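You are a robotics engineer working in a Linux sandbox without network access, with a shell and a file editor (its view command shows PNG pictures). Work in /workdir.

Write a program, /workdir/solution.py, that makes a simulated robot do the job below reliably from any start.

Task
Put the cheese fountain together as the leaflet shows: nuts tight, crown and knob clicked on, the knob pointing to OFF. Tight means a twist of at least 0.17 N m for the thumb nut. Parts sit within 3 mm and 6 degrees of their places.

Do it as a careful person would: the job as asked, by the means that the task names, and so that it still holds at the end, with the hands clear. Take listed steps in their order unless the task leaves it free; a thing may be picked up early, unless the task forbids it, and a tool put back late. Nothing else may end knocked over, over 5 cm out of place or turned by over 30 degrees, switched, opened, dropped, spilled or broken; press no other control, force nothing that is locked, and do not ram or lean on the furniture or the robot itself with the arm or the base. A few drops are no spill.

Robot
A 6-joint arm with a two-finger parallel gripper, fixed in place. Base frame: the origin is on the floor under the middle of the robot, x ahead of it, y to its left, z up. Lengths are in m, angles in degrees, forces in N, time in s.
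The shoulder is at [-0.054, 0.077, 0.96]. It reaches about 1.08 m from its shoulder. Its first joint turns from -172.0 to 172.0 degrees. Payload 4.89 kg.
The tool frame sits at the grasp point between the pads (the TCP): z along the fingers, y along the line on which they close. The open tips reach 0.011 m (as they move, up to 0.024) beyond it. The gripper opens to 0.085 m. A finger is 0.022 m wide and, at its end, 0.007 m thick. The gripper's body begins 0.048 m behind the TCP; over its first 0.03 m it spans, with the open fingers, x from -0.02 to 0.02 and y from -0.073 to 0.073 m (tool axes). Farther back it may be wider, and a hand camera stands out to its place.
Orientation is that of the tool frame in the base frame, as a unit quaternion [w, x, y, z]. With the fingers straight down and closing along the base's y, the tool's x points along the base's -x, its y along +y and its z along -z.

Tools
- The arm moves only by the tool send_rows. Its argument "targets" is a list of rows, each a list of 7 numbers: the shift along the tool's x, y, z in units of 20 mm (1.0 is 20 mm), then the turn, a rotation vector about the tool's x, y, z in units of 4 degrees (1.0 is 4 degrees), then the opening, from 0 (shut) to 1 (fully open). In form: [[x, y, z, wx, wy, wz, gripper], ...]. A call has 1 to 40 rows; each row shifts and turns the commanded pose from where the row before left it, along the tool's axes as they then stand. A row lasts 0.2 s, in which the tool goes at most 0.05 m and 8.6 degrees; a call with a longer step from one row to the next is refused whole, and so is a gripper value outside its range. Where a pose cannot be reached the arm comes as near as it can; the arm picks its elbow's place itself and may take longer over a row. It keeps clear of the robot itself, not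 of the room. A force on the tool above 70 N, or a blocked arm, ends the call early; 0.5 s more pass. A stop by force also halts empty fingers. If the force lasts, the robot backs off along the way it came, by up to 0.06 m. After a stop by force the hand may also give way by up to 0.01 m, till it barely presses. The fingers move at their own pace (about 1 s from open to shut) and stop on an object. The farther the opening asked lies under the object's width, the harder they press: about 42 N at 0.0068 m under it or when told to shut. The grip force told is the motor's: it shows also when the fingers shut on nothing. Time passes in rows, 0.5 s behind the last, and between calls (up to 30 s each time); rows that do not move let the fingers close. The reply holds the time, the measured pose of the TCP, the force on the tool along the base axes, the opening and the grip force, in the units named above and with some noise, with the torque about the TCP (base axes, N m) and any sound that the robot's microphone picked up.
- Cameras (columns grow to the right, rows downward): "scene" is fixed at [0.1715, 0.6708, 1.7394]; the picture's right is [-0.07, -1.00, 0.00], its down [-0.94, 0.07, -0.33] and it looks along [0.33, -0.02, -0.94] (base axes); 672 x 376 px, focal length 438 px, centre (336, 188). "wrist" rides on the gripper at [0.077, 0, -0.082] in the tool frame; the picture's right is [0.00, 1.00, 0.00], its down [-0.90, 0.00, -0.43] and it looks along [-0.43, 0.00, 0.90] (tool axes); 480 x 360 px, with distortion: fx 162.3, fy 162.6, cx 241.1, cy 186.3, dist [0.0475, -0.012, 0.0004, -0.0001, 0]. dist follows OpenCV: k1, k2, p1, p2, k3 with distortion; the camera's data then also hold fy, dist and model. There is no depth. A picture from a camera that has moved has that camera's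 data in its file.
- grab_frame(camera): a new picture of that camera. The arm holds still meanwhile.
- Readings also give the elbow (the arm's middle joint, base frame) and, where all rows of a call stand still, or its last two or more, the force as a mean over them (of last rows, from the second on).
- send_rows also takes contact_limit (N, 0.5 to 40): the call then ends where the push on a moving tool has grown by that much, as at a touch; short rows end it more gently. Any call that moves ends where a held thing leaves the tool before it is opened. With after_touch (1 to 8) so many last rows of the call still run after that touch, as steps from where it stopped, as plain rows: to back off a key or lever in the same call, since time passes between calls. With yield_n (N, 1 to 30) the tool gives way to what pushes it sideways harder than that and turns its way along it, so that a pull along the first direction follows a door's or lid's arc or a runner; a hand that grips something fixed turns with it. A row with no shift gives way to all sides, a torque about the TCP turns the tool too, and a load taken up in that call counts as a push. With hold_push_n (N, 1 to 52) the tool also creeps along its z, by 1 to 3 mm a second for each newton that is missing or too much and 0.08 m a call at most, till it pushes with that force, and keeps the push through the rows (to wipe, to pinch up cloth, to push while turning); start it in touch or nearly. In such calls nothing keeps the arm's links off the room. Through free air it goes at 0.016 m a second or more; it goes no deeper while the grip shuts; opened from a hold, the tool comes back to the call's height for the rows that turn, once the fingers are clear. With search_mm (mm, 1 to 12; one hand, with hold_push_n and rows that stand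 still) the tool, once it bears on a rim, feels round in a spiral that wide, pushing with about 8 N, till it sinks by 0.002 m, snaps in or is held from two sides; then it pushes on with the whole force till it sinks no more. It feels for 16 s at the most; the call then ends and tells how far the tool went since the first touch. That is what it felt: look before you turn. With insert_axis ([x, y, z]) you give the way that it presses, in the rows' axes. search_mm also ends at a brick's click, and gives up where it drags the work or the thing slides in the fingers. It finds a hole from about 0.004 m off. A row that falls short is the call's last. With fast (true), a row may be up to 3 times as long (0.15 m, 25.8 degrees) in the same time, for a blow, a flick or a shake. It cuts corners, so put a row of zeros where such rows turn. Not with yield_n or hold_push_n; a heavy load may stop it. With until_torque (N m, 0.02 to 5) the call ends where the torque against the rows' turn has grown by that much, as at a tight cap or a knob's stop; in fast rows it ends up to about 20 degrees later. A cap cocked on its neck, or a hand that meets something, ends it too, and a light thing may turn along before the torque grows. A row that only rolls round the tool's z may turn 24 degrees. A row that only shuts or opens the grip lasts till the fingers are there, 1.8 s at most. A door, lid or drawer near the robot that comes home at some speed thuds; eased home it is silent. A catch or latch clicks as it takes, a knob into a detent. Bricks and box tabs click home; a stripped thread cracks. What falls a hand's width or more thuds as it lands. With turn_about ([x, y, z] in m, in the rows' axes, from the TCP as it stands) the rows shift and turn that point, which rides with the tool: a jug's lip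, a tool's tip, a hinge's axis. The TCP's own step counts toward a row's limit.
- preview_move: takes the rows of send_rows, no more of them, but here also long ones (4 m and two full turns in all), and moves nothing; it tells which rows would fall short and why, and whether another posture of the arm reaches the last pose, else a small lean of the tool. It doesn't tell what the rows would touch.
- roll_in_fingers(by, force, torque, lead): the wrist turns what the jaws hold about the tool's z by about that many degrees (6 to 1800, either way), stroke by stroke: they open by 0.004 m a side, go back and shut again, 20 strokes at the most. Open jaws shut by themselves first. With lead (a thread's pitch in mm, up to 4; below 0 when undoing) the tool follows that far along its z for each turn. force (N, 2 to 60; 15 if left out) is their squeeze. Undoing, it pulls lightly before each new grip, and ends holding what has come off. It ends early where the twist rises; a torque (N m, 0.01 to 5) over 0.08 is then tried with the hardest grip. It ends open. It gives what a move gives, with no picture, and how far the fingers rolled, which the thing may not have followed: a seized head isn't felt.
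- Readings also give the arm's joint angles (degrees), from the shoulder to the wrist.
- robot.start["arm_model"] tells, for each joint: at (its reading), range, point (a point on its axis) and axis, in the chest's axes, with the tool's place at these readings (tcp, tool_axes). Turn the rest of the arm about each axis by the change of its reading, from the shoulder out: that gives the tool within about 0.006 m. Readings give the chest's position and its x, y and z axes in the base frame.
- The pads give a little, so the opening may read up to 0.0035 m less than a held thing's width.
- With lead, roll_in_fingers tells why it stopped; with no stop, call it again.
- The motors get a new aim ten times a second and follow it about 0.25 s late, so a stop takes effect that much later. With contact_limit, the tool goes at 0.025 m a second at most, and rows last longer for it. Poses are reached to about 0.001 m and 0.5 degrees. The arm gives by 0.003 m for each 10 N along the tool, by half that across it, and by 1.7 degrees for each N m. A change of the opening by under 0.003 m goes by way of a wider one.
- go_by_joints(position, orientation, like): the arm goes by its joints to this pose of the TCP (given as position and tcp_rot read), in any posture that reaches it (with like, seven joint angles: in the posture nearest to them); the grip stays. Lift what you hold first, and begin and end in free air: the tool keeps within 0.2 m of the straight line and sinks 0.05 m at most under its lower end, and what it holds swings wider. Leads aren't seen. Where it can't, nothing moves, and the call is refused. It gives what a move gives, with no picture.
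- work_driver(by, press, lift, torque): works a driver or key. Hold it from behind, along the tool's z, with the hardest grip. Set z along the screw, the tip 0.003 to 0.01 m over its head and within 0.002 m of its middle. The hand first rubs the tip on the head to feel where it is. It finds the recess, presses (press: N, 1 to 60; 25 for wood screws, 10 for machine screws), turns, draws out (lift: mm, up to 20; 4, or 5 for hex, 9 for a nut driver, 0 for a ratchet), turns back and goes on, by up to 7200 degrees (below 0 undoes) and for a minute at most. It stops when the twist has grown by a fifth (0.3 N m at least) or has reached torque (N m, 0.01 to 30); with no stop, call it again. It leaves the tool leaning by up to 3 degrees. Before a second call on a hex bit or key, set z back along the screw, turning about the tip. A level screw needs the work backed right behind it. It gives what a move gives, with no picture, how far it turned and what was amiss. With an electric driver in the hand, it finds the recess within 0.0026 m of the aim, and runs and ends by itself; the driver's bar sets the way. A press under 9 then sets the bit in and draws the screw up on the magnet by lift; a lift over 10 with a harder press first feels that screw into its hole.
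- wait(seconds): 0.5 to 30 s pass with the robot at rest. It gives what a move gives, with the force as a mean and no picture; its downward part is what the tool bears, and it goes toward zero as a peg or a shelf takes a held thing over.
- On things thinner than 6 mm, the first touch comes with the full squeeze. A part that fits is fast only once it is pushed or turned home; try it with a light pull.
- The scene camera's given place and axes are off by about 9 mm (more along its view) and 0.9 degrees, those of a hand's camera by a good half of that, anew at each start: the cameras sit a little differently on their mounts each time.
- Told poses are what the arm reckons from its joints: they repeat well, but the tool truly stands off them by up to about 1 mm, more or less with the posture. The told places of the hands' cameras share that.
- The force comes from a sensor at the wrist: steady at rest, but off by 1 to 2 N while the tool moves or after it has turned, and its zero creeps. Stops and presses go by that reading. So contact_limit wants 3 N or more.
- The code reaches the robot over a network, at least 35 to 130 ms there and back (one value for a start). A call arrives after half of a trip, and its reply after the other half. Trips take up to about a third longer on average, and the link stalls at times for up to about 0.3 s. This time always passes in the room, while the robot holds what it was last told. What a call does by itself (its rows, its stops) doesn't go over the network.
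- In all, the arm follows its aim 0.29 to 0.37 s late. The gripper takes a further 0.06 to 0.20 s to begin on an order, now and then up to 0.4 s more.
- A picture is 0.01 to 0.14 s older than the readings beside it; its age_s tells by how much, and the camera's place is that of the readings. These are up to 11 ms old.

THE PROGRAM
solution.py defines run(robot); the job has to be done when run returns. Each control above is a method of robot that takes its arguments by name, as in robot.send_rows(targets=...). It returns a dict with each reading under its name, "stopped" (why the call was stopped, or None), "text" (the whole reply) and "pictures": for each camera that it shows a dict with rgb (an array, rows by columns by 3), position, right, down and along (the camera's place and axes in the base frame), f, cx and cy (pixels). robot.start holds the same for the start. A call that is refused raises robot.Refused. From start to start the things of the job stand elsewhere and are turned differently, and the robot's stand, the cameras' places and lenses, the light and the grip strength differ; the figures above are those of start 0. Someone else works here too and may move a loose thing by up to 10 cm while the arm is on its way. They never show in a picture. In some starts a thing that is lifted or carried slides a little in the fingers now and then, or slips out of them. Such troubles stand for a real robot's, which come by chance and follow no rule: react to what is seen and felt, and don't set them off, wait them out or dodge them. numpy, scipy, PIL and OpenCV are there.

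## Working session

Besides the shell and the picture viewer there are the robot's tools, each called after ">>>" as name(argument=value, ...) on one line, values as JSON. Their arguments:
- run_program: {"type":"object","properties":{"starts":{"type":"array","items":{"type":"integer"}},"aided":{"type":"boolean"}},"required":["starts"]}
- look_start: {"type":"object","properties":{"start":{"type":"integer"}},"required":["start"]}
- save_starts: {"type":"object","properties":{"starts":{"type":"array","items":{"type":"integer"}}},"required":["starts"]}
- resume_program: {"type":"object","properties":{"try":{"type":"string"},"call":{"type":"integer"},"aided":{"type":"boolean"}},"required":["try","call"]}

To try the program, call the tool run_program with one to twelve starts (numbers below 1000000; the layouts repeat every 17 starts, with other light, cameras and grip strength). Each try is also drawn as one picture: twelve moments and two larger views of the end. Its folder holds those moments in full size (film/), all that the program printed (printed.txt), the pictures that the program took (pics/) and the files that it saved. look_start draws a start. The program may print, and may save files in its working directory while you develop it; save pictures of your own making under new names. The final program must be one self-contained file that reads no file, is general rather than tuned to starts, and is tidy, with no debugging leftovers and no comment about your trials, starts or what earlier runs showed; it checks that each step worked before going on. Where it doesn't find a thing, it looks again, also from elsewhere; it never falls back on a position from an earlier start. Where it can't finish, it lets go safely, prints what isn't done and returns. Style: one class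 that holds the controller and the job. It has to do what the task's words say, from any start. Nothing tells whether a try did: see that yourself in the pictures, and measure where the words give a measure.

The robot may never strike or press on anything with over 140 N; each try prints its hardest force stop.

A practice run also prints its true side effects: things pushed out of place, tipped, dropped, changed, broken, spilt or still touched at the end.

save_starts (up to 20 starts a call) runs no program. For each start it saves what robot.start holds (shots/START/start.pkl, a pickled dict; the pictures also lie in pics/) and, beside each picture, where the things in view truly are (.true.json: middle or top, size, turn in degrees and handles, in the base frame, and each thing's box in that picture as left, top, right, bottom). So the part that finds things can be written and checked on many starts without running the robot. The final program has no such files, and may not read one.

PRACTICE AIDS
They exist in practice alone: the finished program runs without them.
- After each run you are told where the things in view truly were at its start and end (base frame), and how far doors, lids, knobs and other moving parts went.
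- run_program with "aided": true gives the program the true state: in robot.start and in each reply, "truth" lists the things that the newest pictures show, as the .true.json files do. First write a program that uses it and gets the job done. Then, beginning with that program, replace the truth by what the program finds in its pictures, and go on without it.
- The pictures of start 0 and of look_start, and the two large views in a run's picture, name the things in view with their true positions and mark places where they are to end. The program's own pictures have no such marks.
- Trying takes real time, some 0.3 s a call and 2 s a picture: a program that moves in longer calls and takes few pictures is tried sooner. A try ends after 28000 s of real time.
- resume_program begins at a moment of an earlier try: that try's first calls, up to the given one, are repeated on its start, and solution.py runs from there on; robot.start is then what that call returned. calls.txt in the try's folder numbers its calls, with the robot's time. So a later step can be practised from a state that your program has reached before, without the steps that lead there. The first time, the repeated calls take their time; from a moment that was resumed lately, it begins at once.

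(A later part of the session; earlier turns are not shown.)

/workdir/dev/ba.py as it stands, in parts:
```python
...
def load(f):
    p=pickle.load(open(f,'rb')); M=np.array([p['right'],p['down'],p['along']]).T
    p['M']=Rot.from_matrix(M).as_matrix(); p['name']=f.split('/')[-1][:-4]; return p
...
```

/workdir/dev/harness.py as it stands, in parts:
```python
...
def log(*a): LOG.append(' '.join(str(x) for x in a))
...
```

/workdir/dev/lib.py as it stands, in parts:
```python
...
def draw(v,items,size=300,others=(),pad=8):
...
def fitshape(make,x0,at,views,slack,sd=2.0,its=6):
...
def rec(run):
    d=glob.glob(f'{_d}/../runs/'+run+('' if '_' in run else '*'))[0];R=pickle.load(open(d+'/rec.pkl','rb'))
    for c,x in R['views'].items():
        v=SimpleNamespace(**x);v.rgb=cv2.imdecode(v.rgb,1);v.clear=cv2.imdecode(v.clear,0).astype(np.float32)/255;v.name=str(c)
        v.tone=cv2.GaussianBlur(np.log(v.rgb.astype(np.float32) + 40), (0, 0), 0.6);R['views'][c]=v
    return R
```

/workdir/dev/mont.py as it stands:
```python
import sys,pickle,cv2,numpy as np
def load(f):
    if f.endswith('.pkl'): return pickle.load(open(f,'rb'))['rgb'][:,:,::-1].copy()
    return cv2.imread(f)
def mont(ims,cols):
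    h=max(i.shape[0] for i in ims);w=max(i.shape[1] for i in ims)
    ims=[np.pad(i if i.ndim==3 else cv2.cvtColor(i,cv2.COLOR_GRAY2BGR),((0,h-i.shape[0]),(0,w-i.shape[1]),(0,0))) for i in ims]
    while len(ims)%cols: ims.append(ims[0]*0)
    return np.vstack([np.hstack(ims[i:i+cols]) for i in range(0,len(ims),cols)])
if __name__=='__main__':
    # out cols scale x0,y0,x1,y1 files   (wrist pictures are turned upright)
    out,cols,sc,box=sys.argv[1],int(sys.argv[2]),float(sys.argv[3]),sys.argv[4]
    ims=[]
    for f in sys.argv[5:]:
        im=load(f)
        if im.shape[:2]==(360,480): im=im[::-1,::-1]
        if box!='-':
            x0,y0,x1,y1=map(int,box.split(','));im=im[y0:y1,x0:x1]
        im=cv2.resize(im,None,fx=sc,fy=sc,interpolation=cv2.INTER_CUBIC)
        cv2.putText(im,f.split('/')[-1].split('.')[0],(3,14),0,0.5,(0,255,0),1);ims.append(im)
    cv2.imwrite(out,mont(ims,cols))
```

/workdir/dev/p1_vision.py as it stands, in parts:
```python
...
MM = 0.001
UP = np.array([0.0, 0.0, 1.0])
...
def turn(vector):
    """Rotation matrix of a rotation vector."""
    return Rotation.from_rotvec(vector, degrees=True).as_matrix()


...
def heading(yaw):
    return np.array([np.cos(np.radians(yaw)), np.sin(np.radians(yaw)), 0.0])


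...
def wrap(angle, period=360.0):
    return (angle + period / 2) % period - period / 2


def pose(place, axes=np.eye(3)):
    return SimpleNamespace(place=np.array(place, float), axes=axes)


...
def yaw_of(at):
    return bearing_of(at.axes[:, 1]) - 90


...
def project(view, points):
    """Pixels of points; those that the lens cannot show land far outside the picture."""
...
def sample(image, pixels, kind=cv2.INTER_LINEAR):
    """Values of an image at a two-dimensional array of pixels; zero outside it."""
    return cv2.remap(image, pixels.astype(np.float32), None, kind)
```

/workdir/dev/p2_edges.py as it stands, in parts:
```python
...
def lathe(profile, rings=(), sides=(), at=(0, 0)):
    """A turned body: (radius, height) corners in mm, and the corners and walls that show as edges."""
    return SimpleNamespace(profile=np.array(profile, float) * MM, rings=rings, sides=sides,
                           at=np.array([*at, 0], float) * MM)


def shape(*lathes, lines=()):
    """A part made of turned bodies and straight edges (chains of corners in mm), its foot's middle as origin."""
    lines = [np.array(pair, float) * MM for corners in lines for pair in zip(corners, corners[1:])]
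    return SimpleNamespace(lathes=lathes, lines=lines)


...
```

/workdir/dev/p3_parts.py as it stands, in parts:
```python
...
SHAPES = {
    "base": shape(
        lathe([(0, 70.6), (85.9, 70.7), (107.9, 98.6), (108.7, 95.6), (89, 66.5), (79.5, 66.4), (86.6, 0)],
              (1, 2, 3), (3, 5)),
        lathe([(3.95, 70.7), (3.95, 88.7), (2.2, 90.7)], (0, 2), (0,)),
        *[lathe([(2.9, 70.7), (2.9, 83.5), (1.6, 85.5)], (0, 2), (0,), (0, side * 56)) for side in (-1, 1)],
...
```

```bash
cd /workdir/dev && for s in 1 2 3 14; do echo "-- $s"; ./L 015_start$s/ 2>/dev/null >/dev/null; sed -e 's/  */ /g' ../runs/015_start$s/log.txt | grep -E "^(SEATED|CHECK|ERROR)" | cut -c1-130; done
```

```text
-- 1
SEATED auger [ 0.3 0.9 -0. ]
CHECK auger [ 0.7 0.7 -0.1] [483.2 689.1 810.1] t[ 0.8 -0.9] y15.0 s0.15
SEATED tower [0.4 1.6 0.4]
CHECK tower [-1.4 -0.1 0.1] [481. 688.5 810.3] t[-0. -0.2] y45.5 s0.53
SEATED nut 1 [-0.3 0.1 -0.6]
CHECK nut 1 [ 0.4 0.1 -0.3] [522.3 648.8 818.9] t[ 0.2 -0.2] y73.1 s0.56
SEATED nut 2 [-1.1 -0.1 -0.1]
CHECK nut 2 [-0.5 -0.4 -0.1] [441.4 727.4 819. ] t[-0.1 0. ] y-62.2 s0.56
SEATED large tier [ 0.3 0.4 -1. ]
CHECK large tier [ 0.2 0.3 -0.6] [481.6 688.4 850.2] t[-0.1 -0.1] y8.9 s0.54
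SEATED medium tier [-0.2 -0.5 -0.6]
CHECK medium tier [-0.7 -1.3 -0.4] [481.2 687.7 892.4] t[-0.3 -0.3] y-21.2 s0.51
SEATED small tier [ 0.1 -0.3 -1. ]
CHECK small tier [ 0.1 0. -0.7] [481.5 688.1 929.1] t[-0.3 0.2] y-15.4 s0.45
ERROR the crown does not click on
SEATED crown [ 3.2 0.9 -11.6]
CHECK crown [ 2.5 -2.2 1.5] [482.7 686.9 967.7] t[0.1 0. ] y8.5 s0.50
SEATED bearing [ 0.7 -0.2 1.6]
CHECK bearing [ 0.8 -0.5 3. ] [483.3 687.7 974.3] t[0.3 0. ] y-243.2 s0.53
ERROR the knob does not click on
SEATED knob [-0.7 -0.1 -7.5]
CHECK knob [ 4.3 0.8 -8.7] [387.7 590.5 771.1] t[-0.4 -1.7] y44.8 s0.34
-- 2
SEATED auger [-0.1 0.4 0.3]
CHECK auger [-0.7 -0.7 0.5] [486.7 774.8 812.4] t[-0.1 -0.2] y17.5 s0.36
SEATED tower [ 0.4 0.6 -0.3]
CHECK tower [-0.4 -0.1 -0.2] [487. 775.3 811.6] t[ 0. -0.] y47.6 s0.54
SEATED nut 1 [-0.2 0.6 -0.7]
CHECK nut 1 [-0.1 -0. -0.3] [528.5 736.6 820.4] t[-0. -0.2] y63.8 s0.57
SEATED nut 2 [-0.6 0. 0. ]
CHECK nut 2 [-0.4 -0.3 0.1] [445.7 812.4 821. ] t[0. 0.2] y6.3 s0.55
SEATED large tier [ 0.3 0.2 -0.8]
CHECK large tier [ 0.1 -0.2 -0.6] [487.9 774.9 851.8] t[-0.1 -0. ] y23.4 s0.58
ERROR the medium tier is not where it was [-0.11, 0.02, -0.04]
SEATED medium tier [ 0.1 -0.7 -1.3]
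CHECK medium tier [ 0.3 0.1 -0.5] [488.1 775.3 893.9] t[-0.3 0.1] y5.1 s0.56
SEATED small tier [ 0.1 -0.1 -0.5]
CHECK small tier [ 0.2 0.1 -0.7] [488.2 775.7 930.7] t[0. 0.5] y-12.8 s0.50
ERROR the crown does not click on
SEATED crown [ 0.6 0.1 -30.2]
CHECK crown [ 2.2 5.1 -28.4] [489.8 780.8 939.5] t[-0.4 1.3] y-25.1 s0.10
ERROR the hand was stopped on its way (stopped in row 13: the held thing left the tool; the commanded pose is now the measured one
SEATED bearing [-0.8 -0.2 -0.4]
CHECK bearing [-1.5 -1.9 0.3] [490. 774.3 972.9] t[-0.1 0.3] y5.3 s0.59
ERROR the knob does not click on
SEATED knob [-2.2 -1.7 -9.3]
CHECK knob [-1.8 -0.5 1.7] [398.9 680.3 782.1] t[-0.4 -0.8] y46.5 s0.58
-- 3
SEATED auger [-0.2 0.5 -0. ]
CHECK auger [ 0.1 0.5 -0.2] [480.1 758.9 810.4] t[-0.1 -0.4] y15.2 s0.23
SEATED tower [-0.2 -1.1 0.6]
CHECK tower [-0.6 -0.4 0.9] [480.2 757.9 811.5] t[ 0.2 -0.3] y-135.2 s0.55
SEATED nut 1 [0.4 0.1 0.2]
CHECK nut 1 [ 0.2 0. -0.2] [520.3 718.9 819.5] t[ 0.2 -0. ] y50.9 s0.54
SEATED nut 2 [-0.1 -0.5 -0.1]
CHECK nut 2 [ 0.2 -0.1 -0.4] [440.9 798.2 819.3] t[0. 0.2] y-16.5 s0.55
SEATED large tier [ 0.5 0.1 -1.4]
CHECK large tier [ 0.2 -0.1 -0.5] [479.3 758.1 850.9] t[-0.1 -0.3] y9.4 s0.56
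SEATED medium tier [ 0.2 0.1 -0.6]
CHECK medium tier [ 0.2 0.3 -0.9] [479.4 759.3 892.1] t[-0.1 0.4] y-14.6 s0.54
SEATED small tier [ 0.5 0.8 -0.7]
CHECK small tier [ 0.1 -0.1 -0.9] [478.9 759.2 929.2] t[-0.2 0.4] y-8.6 s0.45
ERROR the crown slipped out of the fingers 2241, 0.136, 1.3281]
ERROR the crown is nowhere to be seen 23, 0.18, -0.02]
ERROR the crown is nowhere to be seen .25, 0.13, -0.01]
ERROR the bearing is not where it was , -0.01, 0.01]
ERROR the bearing is nowhere to be seen 05, 0.05, 0.02]
ERROR the bearing is nowhere to be seen 0.26, 0.08, -0.02]
ERROR the knob does not click on
SEATED knob [-1.4 -2.2 -9. ]
CHECK knob [-1.7 -1.6 1.7] [386.4 665.2 781.2] t[-0.3 -0.5] y45.4 s0.56
-- 14
SEATED auger [0.3 0.4 0.1]
CHECK auger [-0.1 -0.6 1. ] [390.1 715.3 811.3] t[-0.1 -0.3] y15.1 s0.27
SEATED tower [ 0.7 0.3 -0.4]
CHECK tower [ 0.5 -0.7 0.4] [390.9 715.1 810.5] t[0.1 0.1] y-134.3 s0.54
SEATED nut 1 [ 0.6 -0.5 0.1]
CHECK nut 1 [ 0.6 -0.4 0.2] [430.3 676.1 819.6] t[ 0.4 -0.1] y62.7 s0.54
SEATED nut 2 [-0.3 0.7 0.1]
CHECK nut 2 [-0.2 0.1 0.2] [350.2 755.7 819.7] t[-0. -0.] y-108.4 s0.56
SEATED large tier [ 0.4 0.9 -1. ]
CHECK large tier [ 0.1 0.4 -0.6] [391. 716.1 850.3] t[-0.1 0. ] y-26.5 s0.57
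SEATED medium tier [-0. 0.4 -0.7]
CHECK medium tier [-0. 0.1 -0.4] [390.8 716.1 892.4] t[-0.3 0.3] y-14.7 s0.49
SEATED small tier [ 0.5 0.5 -0.9]
CHECK small tier [-0.1 -0. -0.6] [390.9 716.3 929.3] t[0. 0.5] y-14.5 s0.44
ERROR the crown does not click on
SEATED crown [ 1.1 0.3 -30.3]
CHECK crown [ 3.7 6.8 -27.8] [394.7 723.2 938.7] t[2.4 0.9] y-1.9 s0.08
ERROR the hand met something near the bearing w a turn about the tool's z of: [170.0, -170.0]
ERROR the bearing is not where it was 0.08, 0.03]
ERROR the bearing is not where it was 4, -0.09, 0.02]
ERROR the knob does not click on
SEATED knob [-2.4 -0.9 -8.7]
CHECK knob [-1.2 -0.7 1.1] [299.4 627.1 780.2] t[-0.1 -0.7] y43.8 s0.55
```

View /workdir/runs/015_start1/film.png

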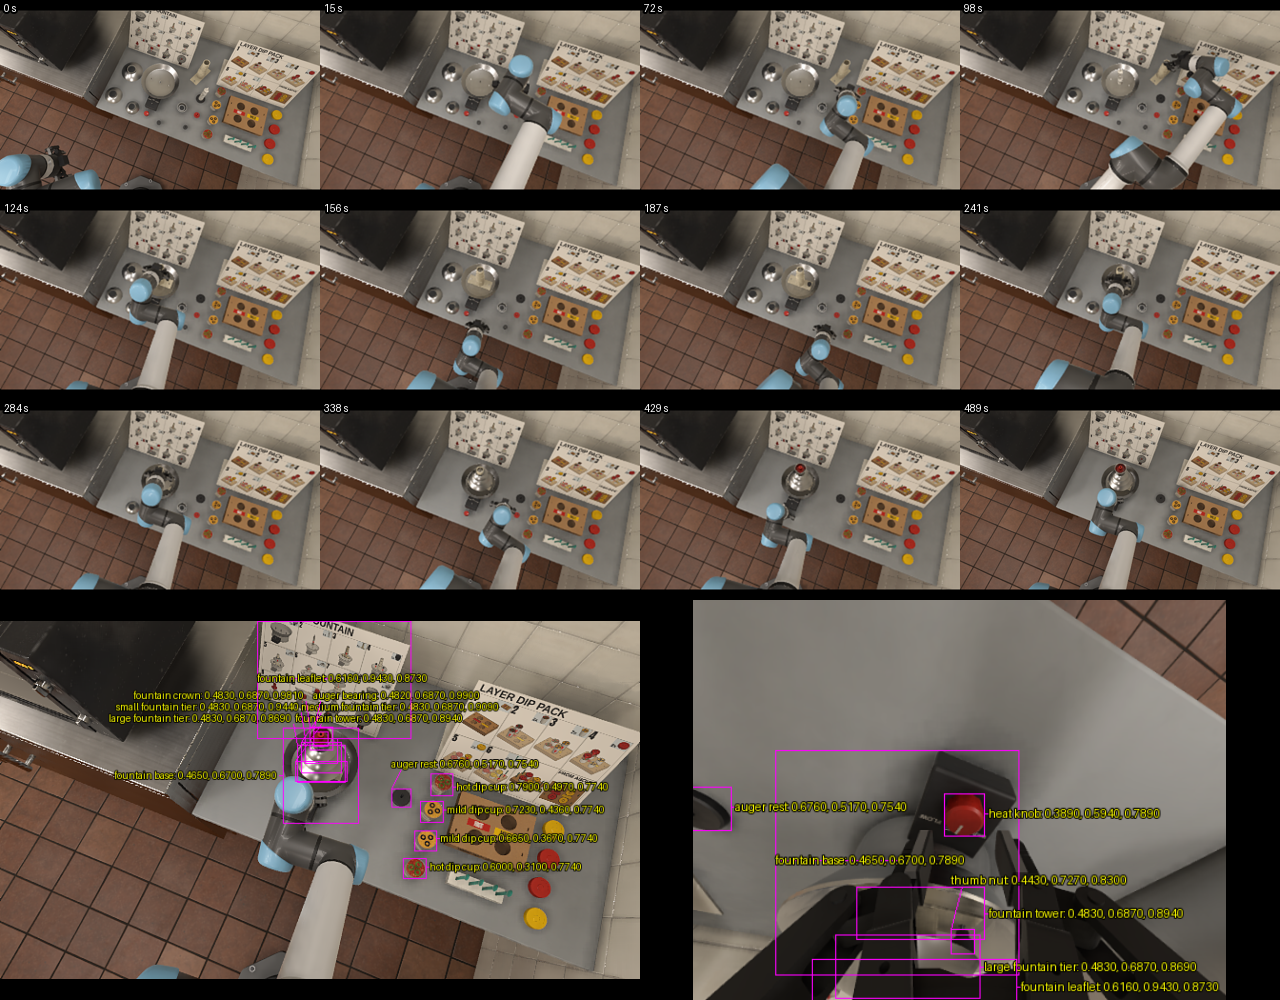

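```bash
cd /workdir/dev && cat > L <<'E'
#!/bin/bash
# L run [from-pattern [to-pattern]]
d=/workdir/runs/$1; [ -d $d ] || d=$(ls -d /workdir/runs/$1* | head -1)
sed -e 's/<experiment//; s/  */ /g; s/\[ /[/g; s/ \]/]/g; s/, /,/g; s/contact_limit/cl/; s/stopped in row/row/' $d/log.txt | if [ -n "$2" ]; then sed -n "/$2/,/${3:-NOEND}/p"; else cat; fi | cut -c1-${W:-200}
E
./L 015_start1 "MARK crown held" "MARK crown [0-9]"; ./L 015_start1 "MARK knob held" "MARK knob [0-9]"; python3 - <<'E'
import pickle,re
R=pickle.load(open('/workdir/runs/015_start1/rec.pkl','rb'))
seen=set()
for c,t in R['text'].items():
    for l in t.split('\n'):
        k=re.sub(r'[-\d.]+','#',l)[:60]
        if k not in seen: seen.add(k);print(c,l[:200])
E
```

```text
== MARK crown held 175
#176 352s travel<bring 22 [477.7 684.9 1038.1] F [0.3,-1.0,-1.0] T [0.2,0.04,0.05] w56.8 g38 
 fit see_fountain base [177] [482.5 687.6 740.1] t[-0. -0.] y44.6 s0.61 d [0.1 0.2 -0.]
 fit see_fountain tower [177] [481.3 688.1 809.7] t[-0. -0.] y44.6 s0.41 d [-0.2 -0.2 -0.]
 fit see_held crown [177] [481.3 688.2 1005.8] t[-0.3 -0.2] y8.5 s0.45 d [0.4 0.2 0.2]
#178 354s slide<bring 5 [477.9 685.3 1028.4] F [0.1,-0.6,-0.6] T [0.12,0.0,0.05] w56.8 g38 
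#179 356s slide<bring 5 {'cl': 5} [478. 684.8 1015.8] F [0.0,0.2,0.1] T [-0.05,0.01,0.0] w56.8 g38 
 fit see_fountain base [177,180] [482.6 687.7 740.1] t[-0. -0.] y44.6 s0.66 d [0.1 0.1 -0.]
 fit see_fountain tower [177,180] [481.4 688.2 809.7] t[-0. -0.] y44.6 s0.30 d [-0.1 0. 0.]
 fit see_held crown [180] [481.6 688.2 983.7] t[-0.2 -0.2] y8.5 s0.45 d [0. 0. 0.2]
#181 358s slide<bring 2 {'cl': 5} [478.1 685. 1014.] F [0.1,-0.2,-0.5] T [0.05,0.01,0.01] w56.8 g38 
 TRUE fountain base [0.465,0.67,0.789] yaw -45.0 tilt 0 [0.74,0.838]
 TRUE fountain crown [0.481,0.688,0.995] yaw -33.0 tilt 0 [0.982,1.008]
== MARK crown over 181
#182 360s sink<insert<press_home 11 {'cl': 6} [478.1 685.1 1000.1] F [0.0,0.0,0.0] T [0.05,0.01,-0.01] w56.8 g39 row 10: CONTACT {'heard': 'snap'}
#183 361s press_home 1 [478.1 685.1 1000.1] F [-0.4,0.0,-0.5] T [0.01,0.0,-0.02] w56.8 g39 
#184 363s sink<press_home 20 {'cl': 12} [478.1 685. 1000.] F [0.2,0.5,0.9] T [0.01,-0.02,-0.02] w56.8 g39 row 9: CONTACT 
#185 364s press_home 1 [478.5 684.6 1000.1] F [-1.3,0.8,-0.1] T [0.01,-0.02,0.0] w56.8 g38 
#186 368s sink<press_home 20 {'cl': 22} [478.8 685.1 998.9] F [-0.8,-0.1,0.3] T [0.07,-0.02,-0.02] w56.8 g38 row 15: CONTACT 
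#187 369s press_home 1 [478.8 685.1 998.9] F [-0.6,-0.6,-1.1] T [0.07,-0.01,0.0] w56.8 g38 
#188 374s sink<press_home 20 {'cl': 32} [479. 684.7 992.7] F [-1.4,0.3,22.1] T [0.02,-0.04,0.0] w56.4 g39 
#189 374s press_home 1 [479.5 684.3 992.7] F [-1.5,0.9,1.2] T [-0.06,0.03,0.02] w56.4 g38 
#190 379s sink<press_home 20 {'cl': 40} [479.9 684.6 986.5] F [-1.7,-0.4,21.6] T [0.06,-0.07,-0.03] w56.4 g38 
ERROR the crown does not click on
SEATED crown [3.2 0.9 -11.6]
 fit see_held crown [191] [484.3 689.1 955.7] t[-0.8 -0.5] y8.5 s0.11 d [-0.2 -0.1 1.]
#192 381s let_go 2 [480.8 684.4 986.6] F [0.1,0.2,-0.5] T [0.01,-0.01,-0.03] w70.9 g0 
#193 383s slide<let_go 7 [480.8 684.2 1026.4] F [0.1,0.0,-1.0] T [0.08,-0.03,-0.02] w70.9 g0 
 fit see_fountain base [194] [482.4 687.8 740.1] t[-0. -0.] y44.6 s0.46 d [-0.2 0.1 -0.]
 fit see_fountain tower [194] [480.2 689.1 809.7] t[-0. -0.] y44.6 s0.16 d [-1. 0.8 -0.]
 fit check_seated crown [194] [482.7 686.9 967.7] t[0.1 0.] y8.5 s0.50 d [-0.4 -0.6 0.1]
 TRUE fountain base [0.465,0.67,0.789] yaw -45.0 tilt 0 [0.74,0.838]
 TRUE fountain crown [0.483,0.687,0.981] yaw -33.0 tilt 0 [0.968,0.994]
CHECK crown [2.5 -2.2 1.5] [482.7 686.9 967.7] t[0.1 0.] y8.5 s0.50
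== MARK crown 194
== MARK knob held 231
#232 461s travel<bring 10 [386.2 592.4 832.9] F [0.0,-0.2,-1.0] T [0.03,-0.03,0.01] w29.7 g40 
 fit see_fountain base [233] [483.5 688. 740.] t[-0. -0.] y44.9 s0.45 d [1.2 -1. -0.]
 fit see_held knob [233] [388. 595.4 804.4] t[-0.2 0.1] y44.8 s0.35 d [0.1 -0.3 -0.2]
#234 462s slide<bring 5 {'cl': 5} [387.5 591.2 824.1] F [0.1,-0.3,0.0] T [0.05,0.02,0.02] w29.7 g39 
 fit see_fountain base [233,235] [484.1 688.4 739.8] t[-0. -0.] y45.0 s0.46 d [0.6 0.5 -0.2]
 fit see_held knob [235] [389.5 594.2 795.7] t[-0.3 -0.2] y44.8 s0.33 d [0.2 -0. 0.1]
#236 464s slide<bring 2 {'cl': 5} [386.1 590.4 822.1] F [0.2,0.0,-0.2] T [0.01,0.05,0.01] w29.7 g40 
 TRUE fountain base [0.465,0.67,0.789] yaw -45.0 tilt 0 [0.74,0.838]
 TRUE heat knob [0.388,0.594,0.803] yaw -54.0 tilt 1 [0.794,0.813]
== MARK knob over 236
#237 466s sink<insert<press_home 11 {'cl': 6} [386.2 590.8 808.2] F [0.0,-0.2,-0.1] T [0.13,-0.02,-0.02] w29.7 g40 row 10: CONTACT {'heard': 'snap'}
#238 467s press_home 1 [386.3 590.9 808.2] F [-0.3,-0.7,-0.3] T [0.13,-0.02,0.0] w29.7 g39 
#239 470s sink<press_home 20 {'cl': 12} [386.3 590.9 808.2] F [0.2,0.1,0.7] T [0.13,0.14,-0.04] w29.7 g40 row 8: CONTACT 
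#240 470s press_home 1 [386.4 590.9 808.2] F [1.1,0.3,0.2] T [0.1,0.34,0.02] w29.7 g40 
#241 474s sink<press_home 20 {'cl': 22} [386.1 590.6 807.9] F [-0.4,-1.1,2.6] T [0.03,-0.01,0.02] w29.7 g40 row 13: CONTACT {'heard': 'pop'}
#242 475s press_home 1 [386. 590.9 807.9] F [0.1,-0.4,2.7] T [0.22,0.38,-0.01] w29.7 g40 {'heard': 'snap'}
#243 479s sink<press_home 20 {'cl': 32} [384.4 589.7 800.7] F [-8.0,-10.1,30.6] T [-0.04,0.19,-0.01] w29.7 g40 
#244 480s press_home 1 [385.6 591.1 803.3] F [3.9,2.7,7.8] T [0.0,0.47,-0.01] w29.7 g40 
#245 485s sink<press_home 20 {'cl': 40} [384.4 589.8 800.] F [-4.9,-7.6,43.6] T [-0.05,0.3,0.02] w29.7 g40 
ERROR the knob does not click on
SEATED knob [-0.7 -0.1 -7.5]
 fit see_held knob [246] [387.5 593.7 772.3] t[-2. -0.6] y44.8 s0.29 d [0.2 0.6 0.6]
#247 487s let_go 2 [384.9 590.9 803.5] F [1.4,2.8,9.0] T [-0.03,-0.04,0.0] w41.9 g0 {'heard': 'pop'}
#248 489s slide<let_go 8 [385. 589.7 839.2] F [-0.3,0.2,-0.3] T [-0.03,-0.02,-0.02] w41.3 g0 
 fit see_fountain base [249] [484.2 689.1 739.8] t[-0. -0.] y45.5 s0.39 d [0.1 0.7 -0.]
 fit check_seated knob [249] [387.7 590.5 771.1] t[-0.4 -1.7] y44.8 s0.34 d [0.2 -3.2 -1.3]
 TRUE fountain base [0.465,0.67,0.789] yaw -45.0 tilt 0 [0.74,0.838]
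 TRUE heat knob [0.389,0.594,0.789] yaw -53.0 tilt 0 [0.78,0.798]
CHECK knob [4.3 0.8 -8.7] [387.7 590.5 771.1] t[-0.4 -1.7] y44.8 s0.34
== MARK knob 249
2 t: 2.9
2 position: [-0.045, 0.4315, 1.1]
2 tcp_rot: [0.001, 0.001, 1.0, 0.001]
2 force: [0.1, 0.4, -0.6]
2 wrist_torque: [-0.06, 0.01, -0.02]
2 grip_width: 0.0851
2 grasp_force: 0.1
2 joint angles: [86.2, -9.1, 0.0, 104.6, 95.6, 90.1, 86.3]
2 elbow: [0.049, -0.0659, 1.38]
2 joints allow a turn about the tool's z of: [80.0, -260.0]
2 chest position: [-0.0, -0.0001, 0.9601]
2 chest axes: [[1.0, 0.0, 0.0], [0.0, 1.0, 0.0], [0.0, 0.0, 1.0]]
25 mean force: [0.14, -0.38, 0.4]
33 stopped in row 15: the force on the tool changed by as much as was asked; the commanded pose now lies on the row's line, as far along as the tool got
182 heard: snap
241 heard: pop
```

```bash
cd /workdir/dev && ./L 015_start1 "MARK bearing [0-9]" "MARK knob held" | grep -E "fit|TRUE"; for s in 2 3 14; do ./L 015_start$s | grep -E "check_place knob|see_held knob|TRUE heat|^knob" | head -6; done
```

```text
 fit check_place knob [213] [338.6 560.8 740.2] t[-0. -0.] y-45.5 s0.60 d [-0.4 -1.4 -0.]
 fit check_place knob [215] [338.5 560.6 740.2] t[-0. -0.] y-45.5 s0.53 d [-0.1 -0.2 -0.]
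 fit check_place knob [213,215] [338.6 560.7 740.1] t[-0. -0.] y-45.5 s0.60 d [0.1 0.1 -0.]
 fit see_held knob [218] [339. 560.8 774.4] t[-1. -0.8] y-32.8 s0.37 d [0.4 0.1 -0.]
 fit see_held knob [220] [338.7 561.2 774.3] t[-0.2 -0.2] y38.9 s0.36 d [0.3 0.1 -0.3]
 fit check_place knob [226] [338.3 560. 740.] t[-0. -0.] y38.9 s0.58 d [-0.2 -0.9 -0.]
 fit check_place knob [228] [338.5 559.9 740.] t[-0. -0.] y38.9 s0.55 d [0.2 -0.1 -0.]
 fit check_place knob [226,228] [338.5 559.9 739.9] t[-0. -0.] y38.9 s0.61 d [-0. 0.1 -0.1]
 fit see_held knob [231] [339.1 559.9 774.7] t[-0.8 -1.1] y34.1 s0.30 d [0.4 0.2 0.1]
 TRUE fountain base [0.465,0.67,0.789] yaw -45.0 tilt 0 [0.74,0.838]
 TRUE heat knob [0.34,0.559,0.784] yaw -65.0 tilt 0 [0.775,0.793]
knob [441.8 493.3 742.] t[0. 0.] y73.1
 fit check_place knob [228] [442.1 492.5 741.9] t[-0. -0.] y73.1 s0.59 d [0.2 -0.8 -0.1]
 fit check_place knob [230] [442.2 492.5 741.8] t[-0. -0.] y73.1 s0.58 d [0.1 -0.1 -0.2]
 fit check_place knob [228,230] [442.2 492.7 741.6] t[-0. -0.] y73.1 s0.63 d [0. 0.2 -0.2]
 fit see_held knob [233] [442.8 493.3 776.5] t[-0.2 -1.] y75.4 s0.39 d [0.1 0.4 -0.1]
 TRUE heat knob [0.443,0.494,0.784] yaw -14.0 tilt 0 [0.775,0.793]
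knob [554.2 490.2 740.8] t[0. 0.] y-258.8
 fit check_place knob [267] [554.3 489.1 740.8] t[0. -0.] y-258.8 s0.57 d [0.1 -1.1 -0.1]
 fit check_place knob [269] [554.5 488.8 740.7] t[0. -0.] y-258.8 s0.53 d [0.2 -0.2 -0.1]
 fit check_place knob [267,269] [554.4 489.1 740.5] t[0. -0.] y-258.8 s0.59 d [-0.1 0.3 -0.2]
 fit see_held knob [272] [553.7 489.6 775.5] t[0.2 -0.7] y-256.0 s0.31 d [-0. 0. -0.3]
 TRUE heat knob [0.555,0.49,0.784] yaw 14.0 tilt 0 [0.775,0.793]
knob [369.6 430.2 740.3] t[0. 0.] y-76.2
 fit check_place knob [213] [369.8 431.2 740.3] t[-0. 0.] y-76.2 s0.57 d [0.2 0.9 -0.]
 fit check_place knob [215] [369.8 431. 740.2] t[-0. 0.] y-76.2 s0.55 d [-0.1 -0.2 -0.]
 fit check_place knob [213,215] [369.8 431. 740.2] t[-0. 0.] y-76.2 s0.61 d [0. 0. -0.]
 fit see_held knob [218] [370.6 430.9 775.2] t[-0.5 0.8] y-73.1 s0.32 d [0. -0.4 0.]
 TRUE heat knob [0.37,0.431,0.784] yaw -168.0 tilt 0 [0.775,0.793]
```

```bash
cd /workdir/dev && cat > m16.py <<'E'
from lib import *
ims=[]
for st,cs in((1,(213,215,226,228,231)),(2,(228,230,233)),(3,(267,269,272)),(14,(213,215,218))):
    R=rec('015_start%d'%st)
    for c in cs:
        f=[f for f in R['fits'] if f[0]=='knob' and c in f[3]][-1];ims.append(draw(R['views'][c],[(SHAPES['knob'],pose(f[1],f[2]))],240))
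cv2.imwrite('../v/a.png',mont(ims,5))
E
python3 m16.py
```

```text
(no output)
```

View /workdir/v/a.png

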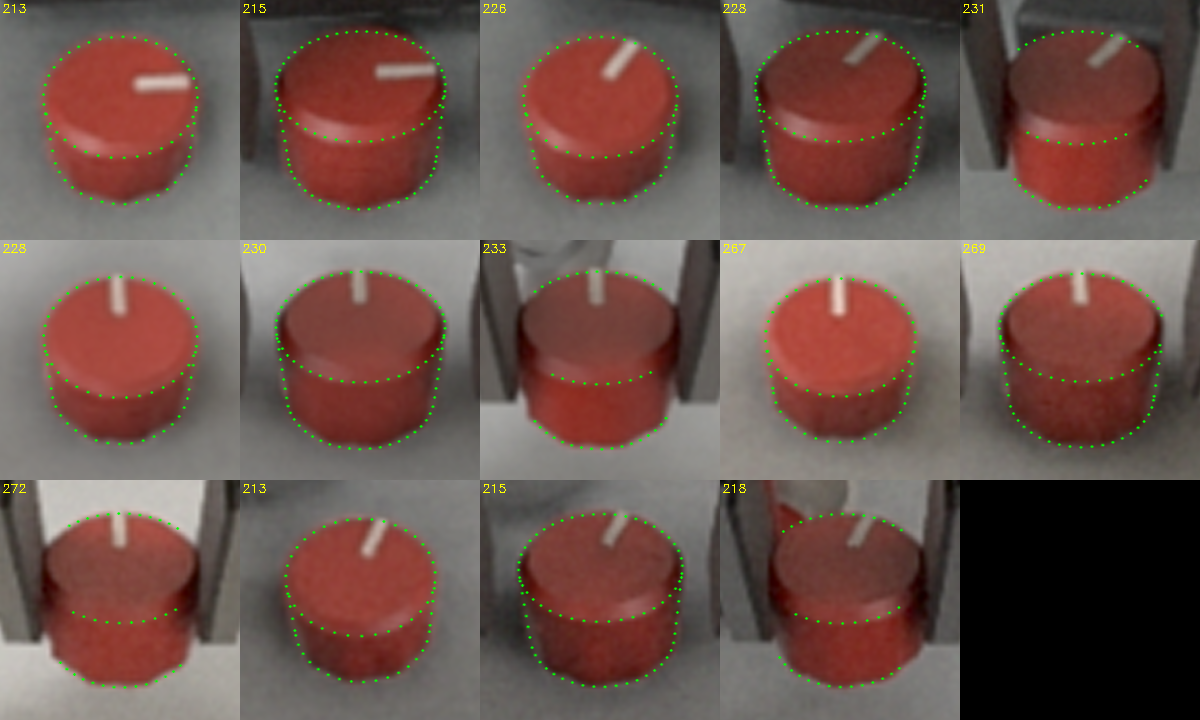

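```bash
cd /workdir/dev && cat > m17.py <<'E'
from lib import *
def wp(knob,view,h,pen):
    best=None
    yaws=np.arange(0,360,1.0);sides=np.arange(-4,4.01,0.2)
    sp=np.array([heading(y) for y in yaws]);pts=sp[:,None,None]*np.arange(5.5,12.1,1)[:,None]+np.cross(UP,sp)[:,None,None]*sides[:,None,None]+h*UP
    px=project(view,knob.place+pts*MM@(knob.axes@turn(-yaw_of(knob)*UP)).T)
    t=sample(view.tone,px.reshape(len(yaws),-1,2),cv2.INTER_CUBIC)[...,1].reshape(len(yaws),len(sides),-1).mean(2)
    r=-gaussian_filter1d(t,5,axis=1,order=2,mode='nearest')*(1-pen*sides**2)
    r=r[:,10:-10];i,j=np.unravel_index(r.argmax(),r.shape);return yaws[i],sides[10+j]
D=[]
for st,cs in((1,((213,-46),(215,-46),(226,25),(228,25),(231,25),(233,36),(235,36))),(2,((228,76),(230,76),(233,76))),(3,((267,104),(269,104),(272,104))),(14,((213,-78),(215,-78),(218,-78)))):
    R=rec('015_start%d'%st)
    for c,y in cs:
        f=[f for f in R['fits'] if f[0]=='knob' and c in f[3]][-1];D.append((pose(f[1],f[2]),R['views'][c],y))
for h in(18,19,19.5,20):
  for pen in(0.0,0.03,0.3):
    o=[wp(a,v,h,pen) for a,v,y in D];print(h,pen,[int(wrap(x[0]-d[2])) for x,d in zip(o,D)],np.round([x[1] for x in o],1) if pen==0 else '')
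mk=lambda x:shape(lathe([(x[0],0),(x[1],x[2]),(x[3],x[4]),(0,x[4])],(0,1,2),(0,)))
for i in(0,2,7,10,13):
    x,at=fitshape(mk,[14.5,14.7,16,13,18.3],D[i][0],[D[i][1],D[i+1][1]],(1,1,0.01,0,0,0));print(x,at.score)
E
python3 m17.py
```

```text
18 0.0 [0, 1, 2, 0, -1, -4, -5, 2, -1, -1, -1, 1, 1, 1, 0, 1] [ 1.2  1.   0.6  1.   0.2  0.8  0.8 -0.2  0.   0.4  0.2 -0.2  0.   0.4  0.6 -0.4]
18 0.03 [4, 5, 3, 3, -1, -1, -4, 0, -1, 0, -1, 1, 1, 2, 1, 0] 
18 0.3 [6, 6, 6, 5, 0, 1, 0, 0, -1, 2, 0, 0, 1, 3, 4, -1] 
19 0.0 [0, -1, 1, 1, -2, -3, -5, 1, 1, -1, -2, 0, 0, 0, 1, 2] [ 0.4  0.   0.4  0.2 -0.4  0.   0.   0.  -0.2  0.4  0.4  0.   0.2  0.2  0.  -1. ]
19 0.03 [1, -1, 2, 1, -3, -3, -5, 1, -1, 1, -1, 0, 1, 0, 1, -2] 
19 0.3 [2, -1, 3, 2, -4, -3, -5, 1, -1, 2, 0, 0, 1, 1, 1, -3] 
19.5 0.0 [-3, -1, 2, 1, 1, -3, -3, 1, 1, 1, -2, -1, 0, -1, 2, -1] [ 0.4 -0.6  0.  -0.2 -1.2 -0.4 -0.6  0.  -0.2  0.2  0.4  0.2  0.2  0.2 -0.4 -0.8]
19.5 0.03 [0, -2, 2, 1, -4, -4, -6, 1, 1, 1, -1, 0, 0, 0, -1, -2] 
19.5 0.3 [0, -5, 2, 0, -7, -6, -7, 1, 0, 2, 0, 0, 2, 0, -1, -6] 
20 0.0 [-3, -1, 0, 3, -1, -1, -3, 1, 0, 1, -2, 1, 2, -1, 2, -1] [ 0.  -1.2  0.  -0.8 -1.2 -1.  -1.   0.   0.   0.2  0.4  0.   0.   0.  -0.6 -1. ]
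20 0.03 [-3, -4, 0, 0, -4, -5, -7, 1, 0, 1, -1, 1, 2, -1, -1, -5] 
20 0.3 [-3, -8, 0, -2, -8, -8, -8, 1, 0, 2, 1, 1, 2, -1, -2, -6] 
[14.92 14.83 15.35 13.15 18.04] 0.5784790661089501
[14.81 14.85 15.56 13.12 18.25] 0.5961000966690508
[14.06 14.69 16.22 12.96 18.49] 0.5966907413132909
[13.67 14.58 16.72 14.73 17.34] 0.5941978564989312
[14.18 14.87 16.63 14.73 16.57] 0.6255367336209372
```

```bash
cd /workdir/dev && W=170 ./L 015_start3 "MARK crown over" "MARK crown error0"; for s in 2 14; do W=170 ./L 015_start$s | grep -E "heard"; done;  W=170 ./L 015_start2 "MARK large tier [0-9]" "MARK medium tier held"; W=170 ./L 015_start2 "MARK crown [0-9]" "MARK bearing error0"
```

```text
#185 378s sink<insert<press_home 11 {'cl': 6} [485.2 771. 1001.8] F [-0.3,-1.0,0.2] T [0.04,0.02,0.05] w55.9 g23 row 10: CONTACT {'heard': 'snap'}
#198 408s travel<pick<fetch 20 [552.2 544.6 1029.] F [0.3,0.4,-0.1] T [-0.05,0.02,0.0] w27.1 g0 row 13: the held thing left the tool {'heard': 'pop,thud'}
heard: pop,thud
#239 480s sink<insert<press_home 11 {'cl': 6} [396.9 678.2 810.9] F [-2.9,-1.7,-0.4] T [0.02,0.02,-0.02] w30.0 g22 row 10: CONTACT {'heard': 'snap'}
#243 489s sink<press_home 20 {'cl': 22} [397.5 678.4 806.] F [-0.2,1.3,9.0] T [-0.05,-0.11,-0.01] w30.0 g22 row 20: CONTACT {'heard': 'pop'}
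#247 500s sink<press_home 20 {'cl': 40} [396.2 677.2 800.5] F [-6.3,-12.3,41.6] T [-0.43,0.39,-0.02] w30.0 g23 {'heard': 'snap'}
#161 346s sink<insert<press_home 11 {'cl': 6} [388.8 712.8 1000.4] F [-0.1,0.7,0.6] T [-0.09,-0.1,-0.05] w55.8 g30 row 10: CONTACT {'heard': 'snap'}
#174 378s travel<pick<fetch 22 [427. 395.1 825.3] F [0.2,0.2,-1.0] T [-0.02,0.01,0.0] w55.4 g30 {'heard': 'pop'}
#224 460s sink<insert<press_home 10 {'cl': 6} [297.9 624.3 808.9] F [0.2,-2.1,-0.1] T [0.06,0.09,0.04] w30.0 g30 row 9: CONTACT {'heard': 'snap'}
== MARK large tier 122
#123 264s travel<pick<fetch 21 [210. 810.6 827.8] F [-0.1,-0.7,1.7] T [-0.11,0.02,-0.04] w64.0 g0 
 fit check_place medium tier [124] [211.6 816.2 741.9] t[0. 0.] y0.0 s0.02 d [0. -0.7 -0.1]
ERROR the medium tier is not where it was [-0.11,0.02,-0.04]
grip_width: 0.064
grasp_force: 0.0
joint angles: [68.1,49.4,0.0,91.6,184.7,83.1,-7.0]
elbow: [0.174,0.3021,1.2369]
joints allow a turn about the tool's z of: [180.0,-160.0]
chest position: [0.0,-0.0,0.96]
chest axes: [[1.0,0.0,0.0],[0.0,1.0,0.0],[0.0,0.0,1.0]]
#125 266s experiment 0 {'seconds': 1} [210. 810.5 827.9] F [-0.39,-0.95,1.42] T [-0.11,-0.02,-0.07] w64.0 g0 
 TRUE fountain base [0.471,0.757,0.789] yaw -43.0 tilt 0 [0.74,0.838]
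 TRUE medium fountain tier [0.306,0.844,0.756] yaw -49.0 tilt 0 [0.74,0.773]
 TRUE fountain base [0.471,0.757,0.789] yaw -43.0 tilt 0 [0.74,0.838]
 TRUE medium fountain tier [0.306,0.844,0.756] yaw -49.0 tilt 0 [0.74,0.773]
== MARK medium tier error0 127
#128 267s set_opening 1 [210. 810.5 827.9] F [-0.47,-0.81,1.33] T [-0.04,-0.05,-0.1] w64.0 g0 
#129 269s slide 8 [210. 810.3 867.9] F [-1.0,-0.7,-0.3] T [0.09,-0.1,-0.13] w64.0 g0 
#130 272s travel<find_again 8 [260.6 765.5 1011.7] F [-0.3,-1.3,1.0] T [0.14,-0.04,-0.09] w84.8 g0 
#132 275s travel<find_again 14 [347.2 740.7 992.2] F [-0.5,0.3,-0.6] T [-0.02,-0.07,0.02] w84.8 g0 
#134 278s travel<find_again 10 [343.8 825.2 991.9] F [0.0,-0.4,-0.7] T [0.1,-0.03,0.03] w84.8 g0 
#136 283s travel<pick<fetch 7 [301.6 839.1 828.] F [0.0,-0.6,-0.3] T [0.09,-0.02,0.04] w64.0 g0 
 fit check_place medium tier [137] [306. 844.6 741.8] t[0. -0.] y0.0 s0.61 d [0. 0.3 -0.2]
#138 286s slide<pick<fetch 8 {'cl': 4} [302. 839.1 787.3] F [0.6,0.7,0.2] T [-0.09,0.08,0.01] w64.0 g0 
 fit check_place medium tier [139] [306.2 844.4 741.7] t[0. 0.] y0.0 s0.60 d [0.2 -0.2 -0.]
 fit check_place medium tier [137,139] [306.2 844.5 741.7] t[0. 0.] y0.0 s0.61 d [-0.1 0.2 -0.]
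#140 288s set_opening<pick<fetch 2 [302. 839.1 787.6] F [-0.1,0.17,0.32] T [-0.06,-0.01,-0.03] w49.2 g23 
#141 290s slide<pick<fetch 7 [302. 838.9 822.7] F [-0.8,0.5,-0.8] T [-0.05,-0.1,-0.12] w49.2 g22 
 fit see_held medium tier [142] [305.9 844.2 776.9] t[0.2 0.4] y0.0 s0.56 d [-0.1 -0.2 0.1]
 TRUE fountain base [0.471,0.757,0.789] yaw -43.0 tilt 0 [0.74,0.838]
 TRUE medium fountain tier [0.306,0.844,0.792] yaw -49.0 tilt 0 [0.775,0.808]
== MARK medium tier held 142
== MARK crown 197
#198 408s travel<pick<fetch 20 [552.2 544.6 1029.] F [0.3,0.4,-0.1] T [-0.05,0.02,0.0] w27.1 g0 row 13: the held thing left the tool {'heard': 'pop,thud'}
ERROR the hand was stopped on its way (row 13: the held thing left the tool; the commanded pose is now the measured one) 1.351]
joints allow a turn about the tool's z of: [180.0,-160.0]
chest position: [-0.0,-0.0001,0.9601]
chest axes: [[1.0,-0.0002,-0.0001],[0.0002,1.0,0.0002],[0.0001,-0.0002,1.0]]
heard: pop,thud
row 13: the held thing left the tool; the commanded pose is now the measured one
#199 410s experiment 0 {'seconds': 1} [551.9 545. 1028.8] F [0.13,0.65,-0.08] T [-0.08,0.04,0.0] w27.1 g0 
 TRUE fountain base [0.474,0.758,0.789] yaw -44.0 tilt 0 [0.74,0.838]
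 TRUE auger bearing [0.561,0.538,0.757] yaw 129.0 tilt 0 [0.74,0.774]
 TRUE fountain base [0.474,0.758,0.789] yaw -44.0 tilt 0 [0.74,0.838]
 TRUE auger bearing [0.561,0.538,0.757] yaw 129.0 tilt 0 [0.74,0.774]
== MARK bearing error0 201
```

```bash
cd /workdir/dev && W=190 ./L 015_start3 "MARK small tier [0-9]" "MARK crown error0" | grep -vE "^(joint|elbow|chest|grip_|grasp_)"; W=190 ./L 015_start3 | grep -E "heard|TRUE auger bearing|^bearing" | uniq; grep -h "MARK\|^#" ../runs/015_start1/log.txt | grep -B1 MARK | grep -v '^--' | awk '/^#/{t=$2} /MARK/{printf "%s %s %s; ",$3,$4,t}'
```

```text
== MARK small tier 145
#146 318s travel<pick<fetch 19 [585.3 599.1 812.5] F [0.0,-0.4,0.1] T [0.07,0.04,0.01] w71.6 g0 
 fit check_place crown [147] [588.1 600.8 740.9] t[0. -0.] y-0.0 s0.53 d [0.3 -0.8 0.1]
#148 320s slide<pick<fetch 7 {'cl': 4} [585.1 598. 772.6] F [-0.3,0.1,0.2] T [-0.02,-0.04,-0.01] w71.6 g0 
 fit check_place crown [149] [588.1 600.8 740.7] t[0. -0.] y-0.0 s0.50 d [-0. -0. -0.2]
 fit check_place crown [147,149] [588.2 600.9 740.7] t[0. -0.] y-0.0 s0.52 d [0.1 0.1 -0.1]
#150 323s set_opening<pick<fetch 2 [585.1 597.9 772.8] F [-0.1,0.0,0.23] T [0.02,0.02,0.02] w56.5 g27 
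#151 325s slide<pick<fetch 7 [585.1 597.8 807.6] F [-0.1,0.1,-1.1] T [0.0,-0.05,-0.02] w56.5 g28 
 fit see_held crown [152] [587.7 601.3 775.2] t[0.5 0.5] y0.0 s0.47 d [-0.2 0.2 -0.2]
 TRUE fountain base [0.465,0.741,0.789] yaw -45.0 tilt 0 [0.74,0.838]
 TRUE fountain crown [0.589,0.601,0.788] yaw -48.0 tilt 0 [0.775,0.801]
== MARK crown held 152
#153 330s travel<bring 22 [585.1 598.1 1040.9] F [-0.5,0.3,0.0] T [-0.04,-0.08,-0.03] w0.0 g20 row 13: the held thing left the tool {'heard': 'thud,thud'}
ERROR the crown slipped out of the fingers 2241,0.136,1.3281]
heard: thud,thud
row 13: the held thing left the tool; the commanded pose is now the measured one
#154 331s experiment 0 {'seconds': 1} [585.2 598. 1040.9] F [-0.23,0.23,0.04] T [-0.05,-0.08,-0.03] w0.0 g20 {'heard': 'thud'}
 TRUE fountain base [0.465,0.741,0.789] yaw -45.0 tilt 0 [0.74,0.838]
 TRUE fountain crown [0.247,0.092,0.025] yaw -124.0 tilt 63 [-0.012,0.062]
 TRUE fountain base [0.465,0.741,0.789] yaw -45.0 tilt 0 [0.74,0.838]
 TRUE fountain crown [0.247,0.092,0.025] yaw -124.0 tilt 63 [-0.012,0.062]
== MARK crown error0 156
bearing [474.8 523.5 740.8] t[0. -0.] y0.0 s0.54
 TRUE auger bearing [0.476,0.523,0.757] yaw 81.0 tilt 0 [0.74,0.774]
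#153 330s travel<bring 22 [585.1 598.1 1040.9] F [-0.5,0.3,0.0] T [-0.04,-0.08,-0.03] w0.0 g20 row 13: the held thing left the tool {'heard': 'thud,thud'}
heard: thud,thud
#154 331s experiment 0 {'seconds': 1} [585.2 598. 1040.9] F [-0.23,0.23,0.04] T [-0.05,-0.08,-0.03] w0.0 g20 {'heard': 'thud'}
 TRUE auger bearing [0.412,0.482,0.753] yaw 160.0 tilt 112 [0.727,0.78]
#280 547s sink<insert<press_home 8 {'cl': 6} [384.9 662.4 809.1] F [-0.4,-4.9,0.4] T [0.03,0.05,-0.03] w30.0 g28 row 7: CONTACT {'heard': 'snap'}
#284 556s sink<press_home 20 {'cl': 22} [385.2 662.7 804.6] F [0.3,-2.0,6.9] T [0.0,0.15,0.03] w30.0 g28 row 20: CONTACT {'heard': 'pop'}
#288 567s sink<press_home 20 {'cl': 40} [384.1 661.7 799.2] F [-10.3,-15.8,43.0] T [-0.3,0.48,0.04] w30.0 g28 {'heard': 'snap'}
survey 20 30s; auger held 74s; auger over 84s; auger 37 92s; tower held 107s; tower over 127s; tower 69 147s; nut 1 160s; nut 1 170s; nut 1 177s; nut 2 189s; nut 2 202s; nut 2 208s; large tier 220s; large tier 236s; large tier 245s; medium tier 260s; medium tier 274s; medium tier 296s; small tier 310s; small tier 322s; small tier 332s; crown held 345s; crown over 358s; crown 194 383s; bearing held 397s; bearing over 410s; bearing 211 418s; knob held 458s; knob over 464s; knob 249 489s; end 249 489s; 
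```

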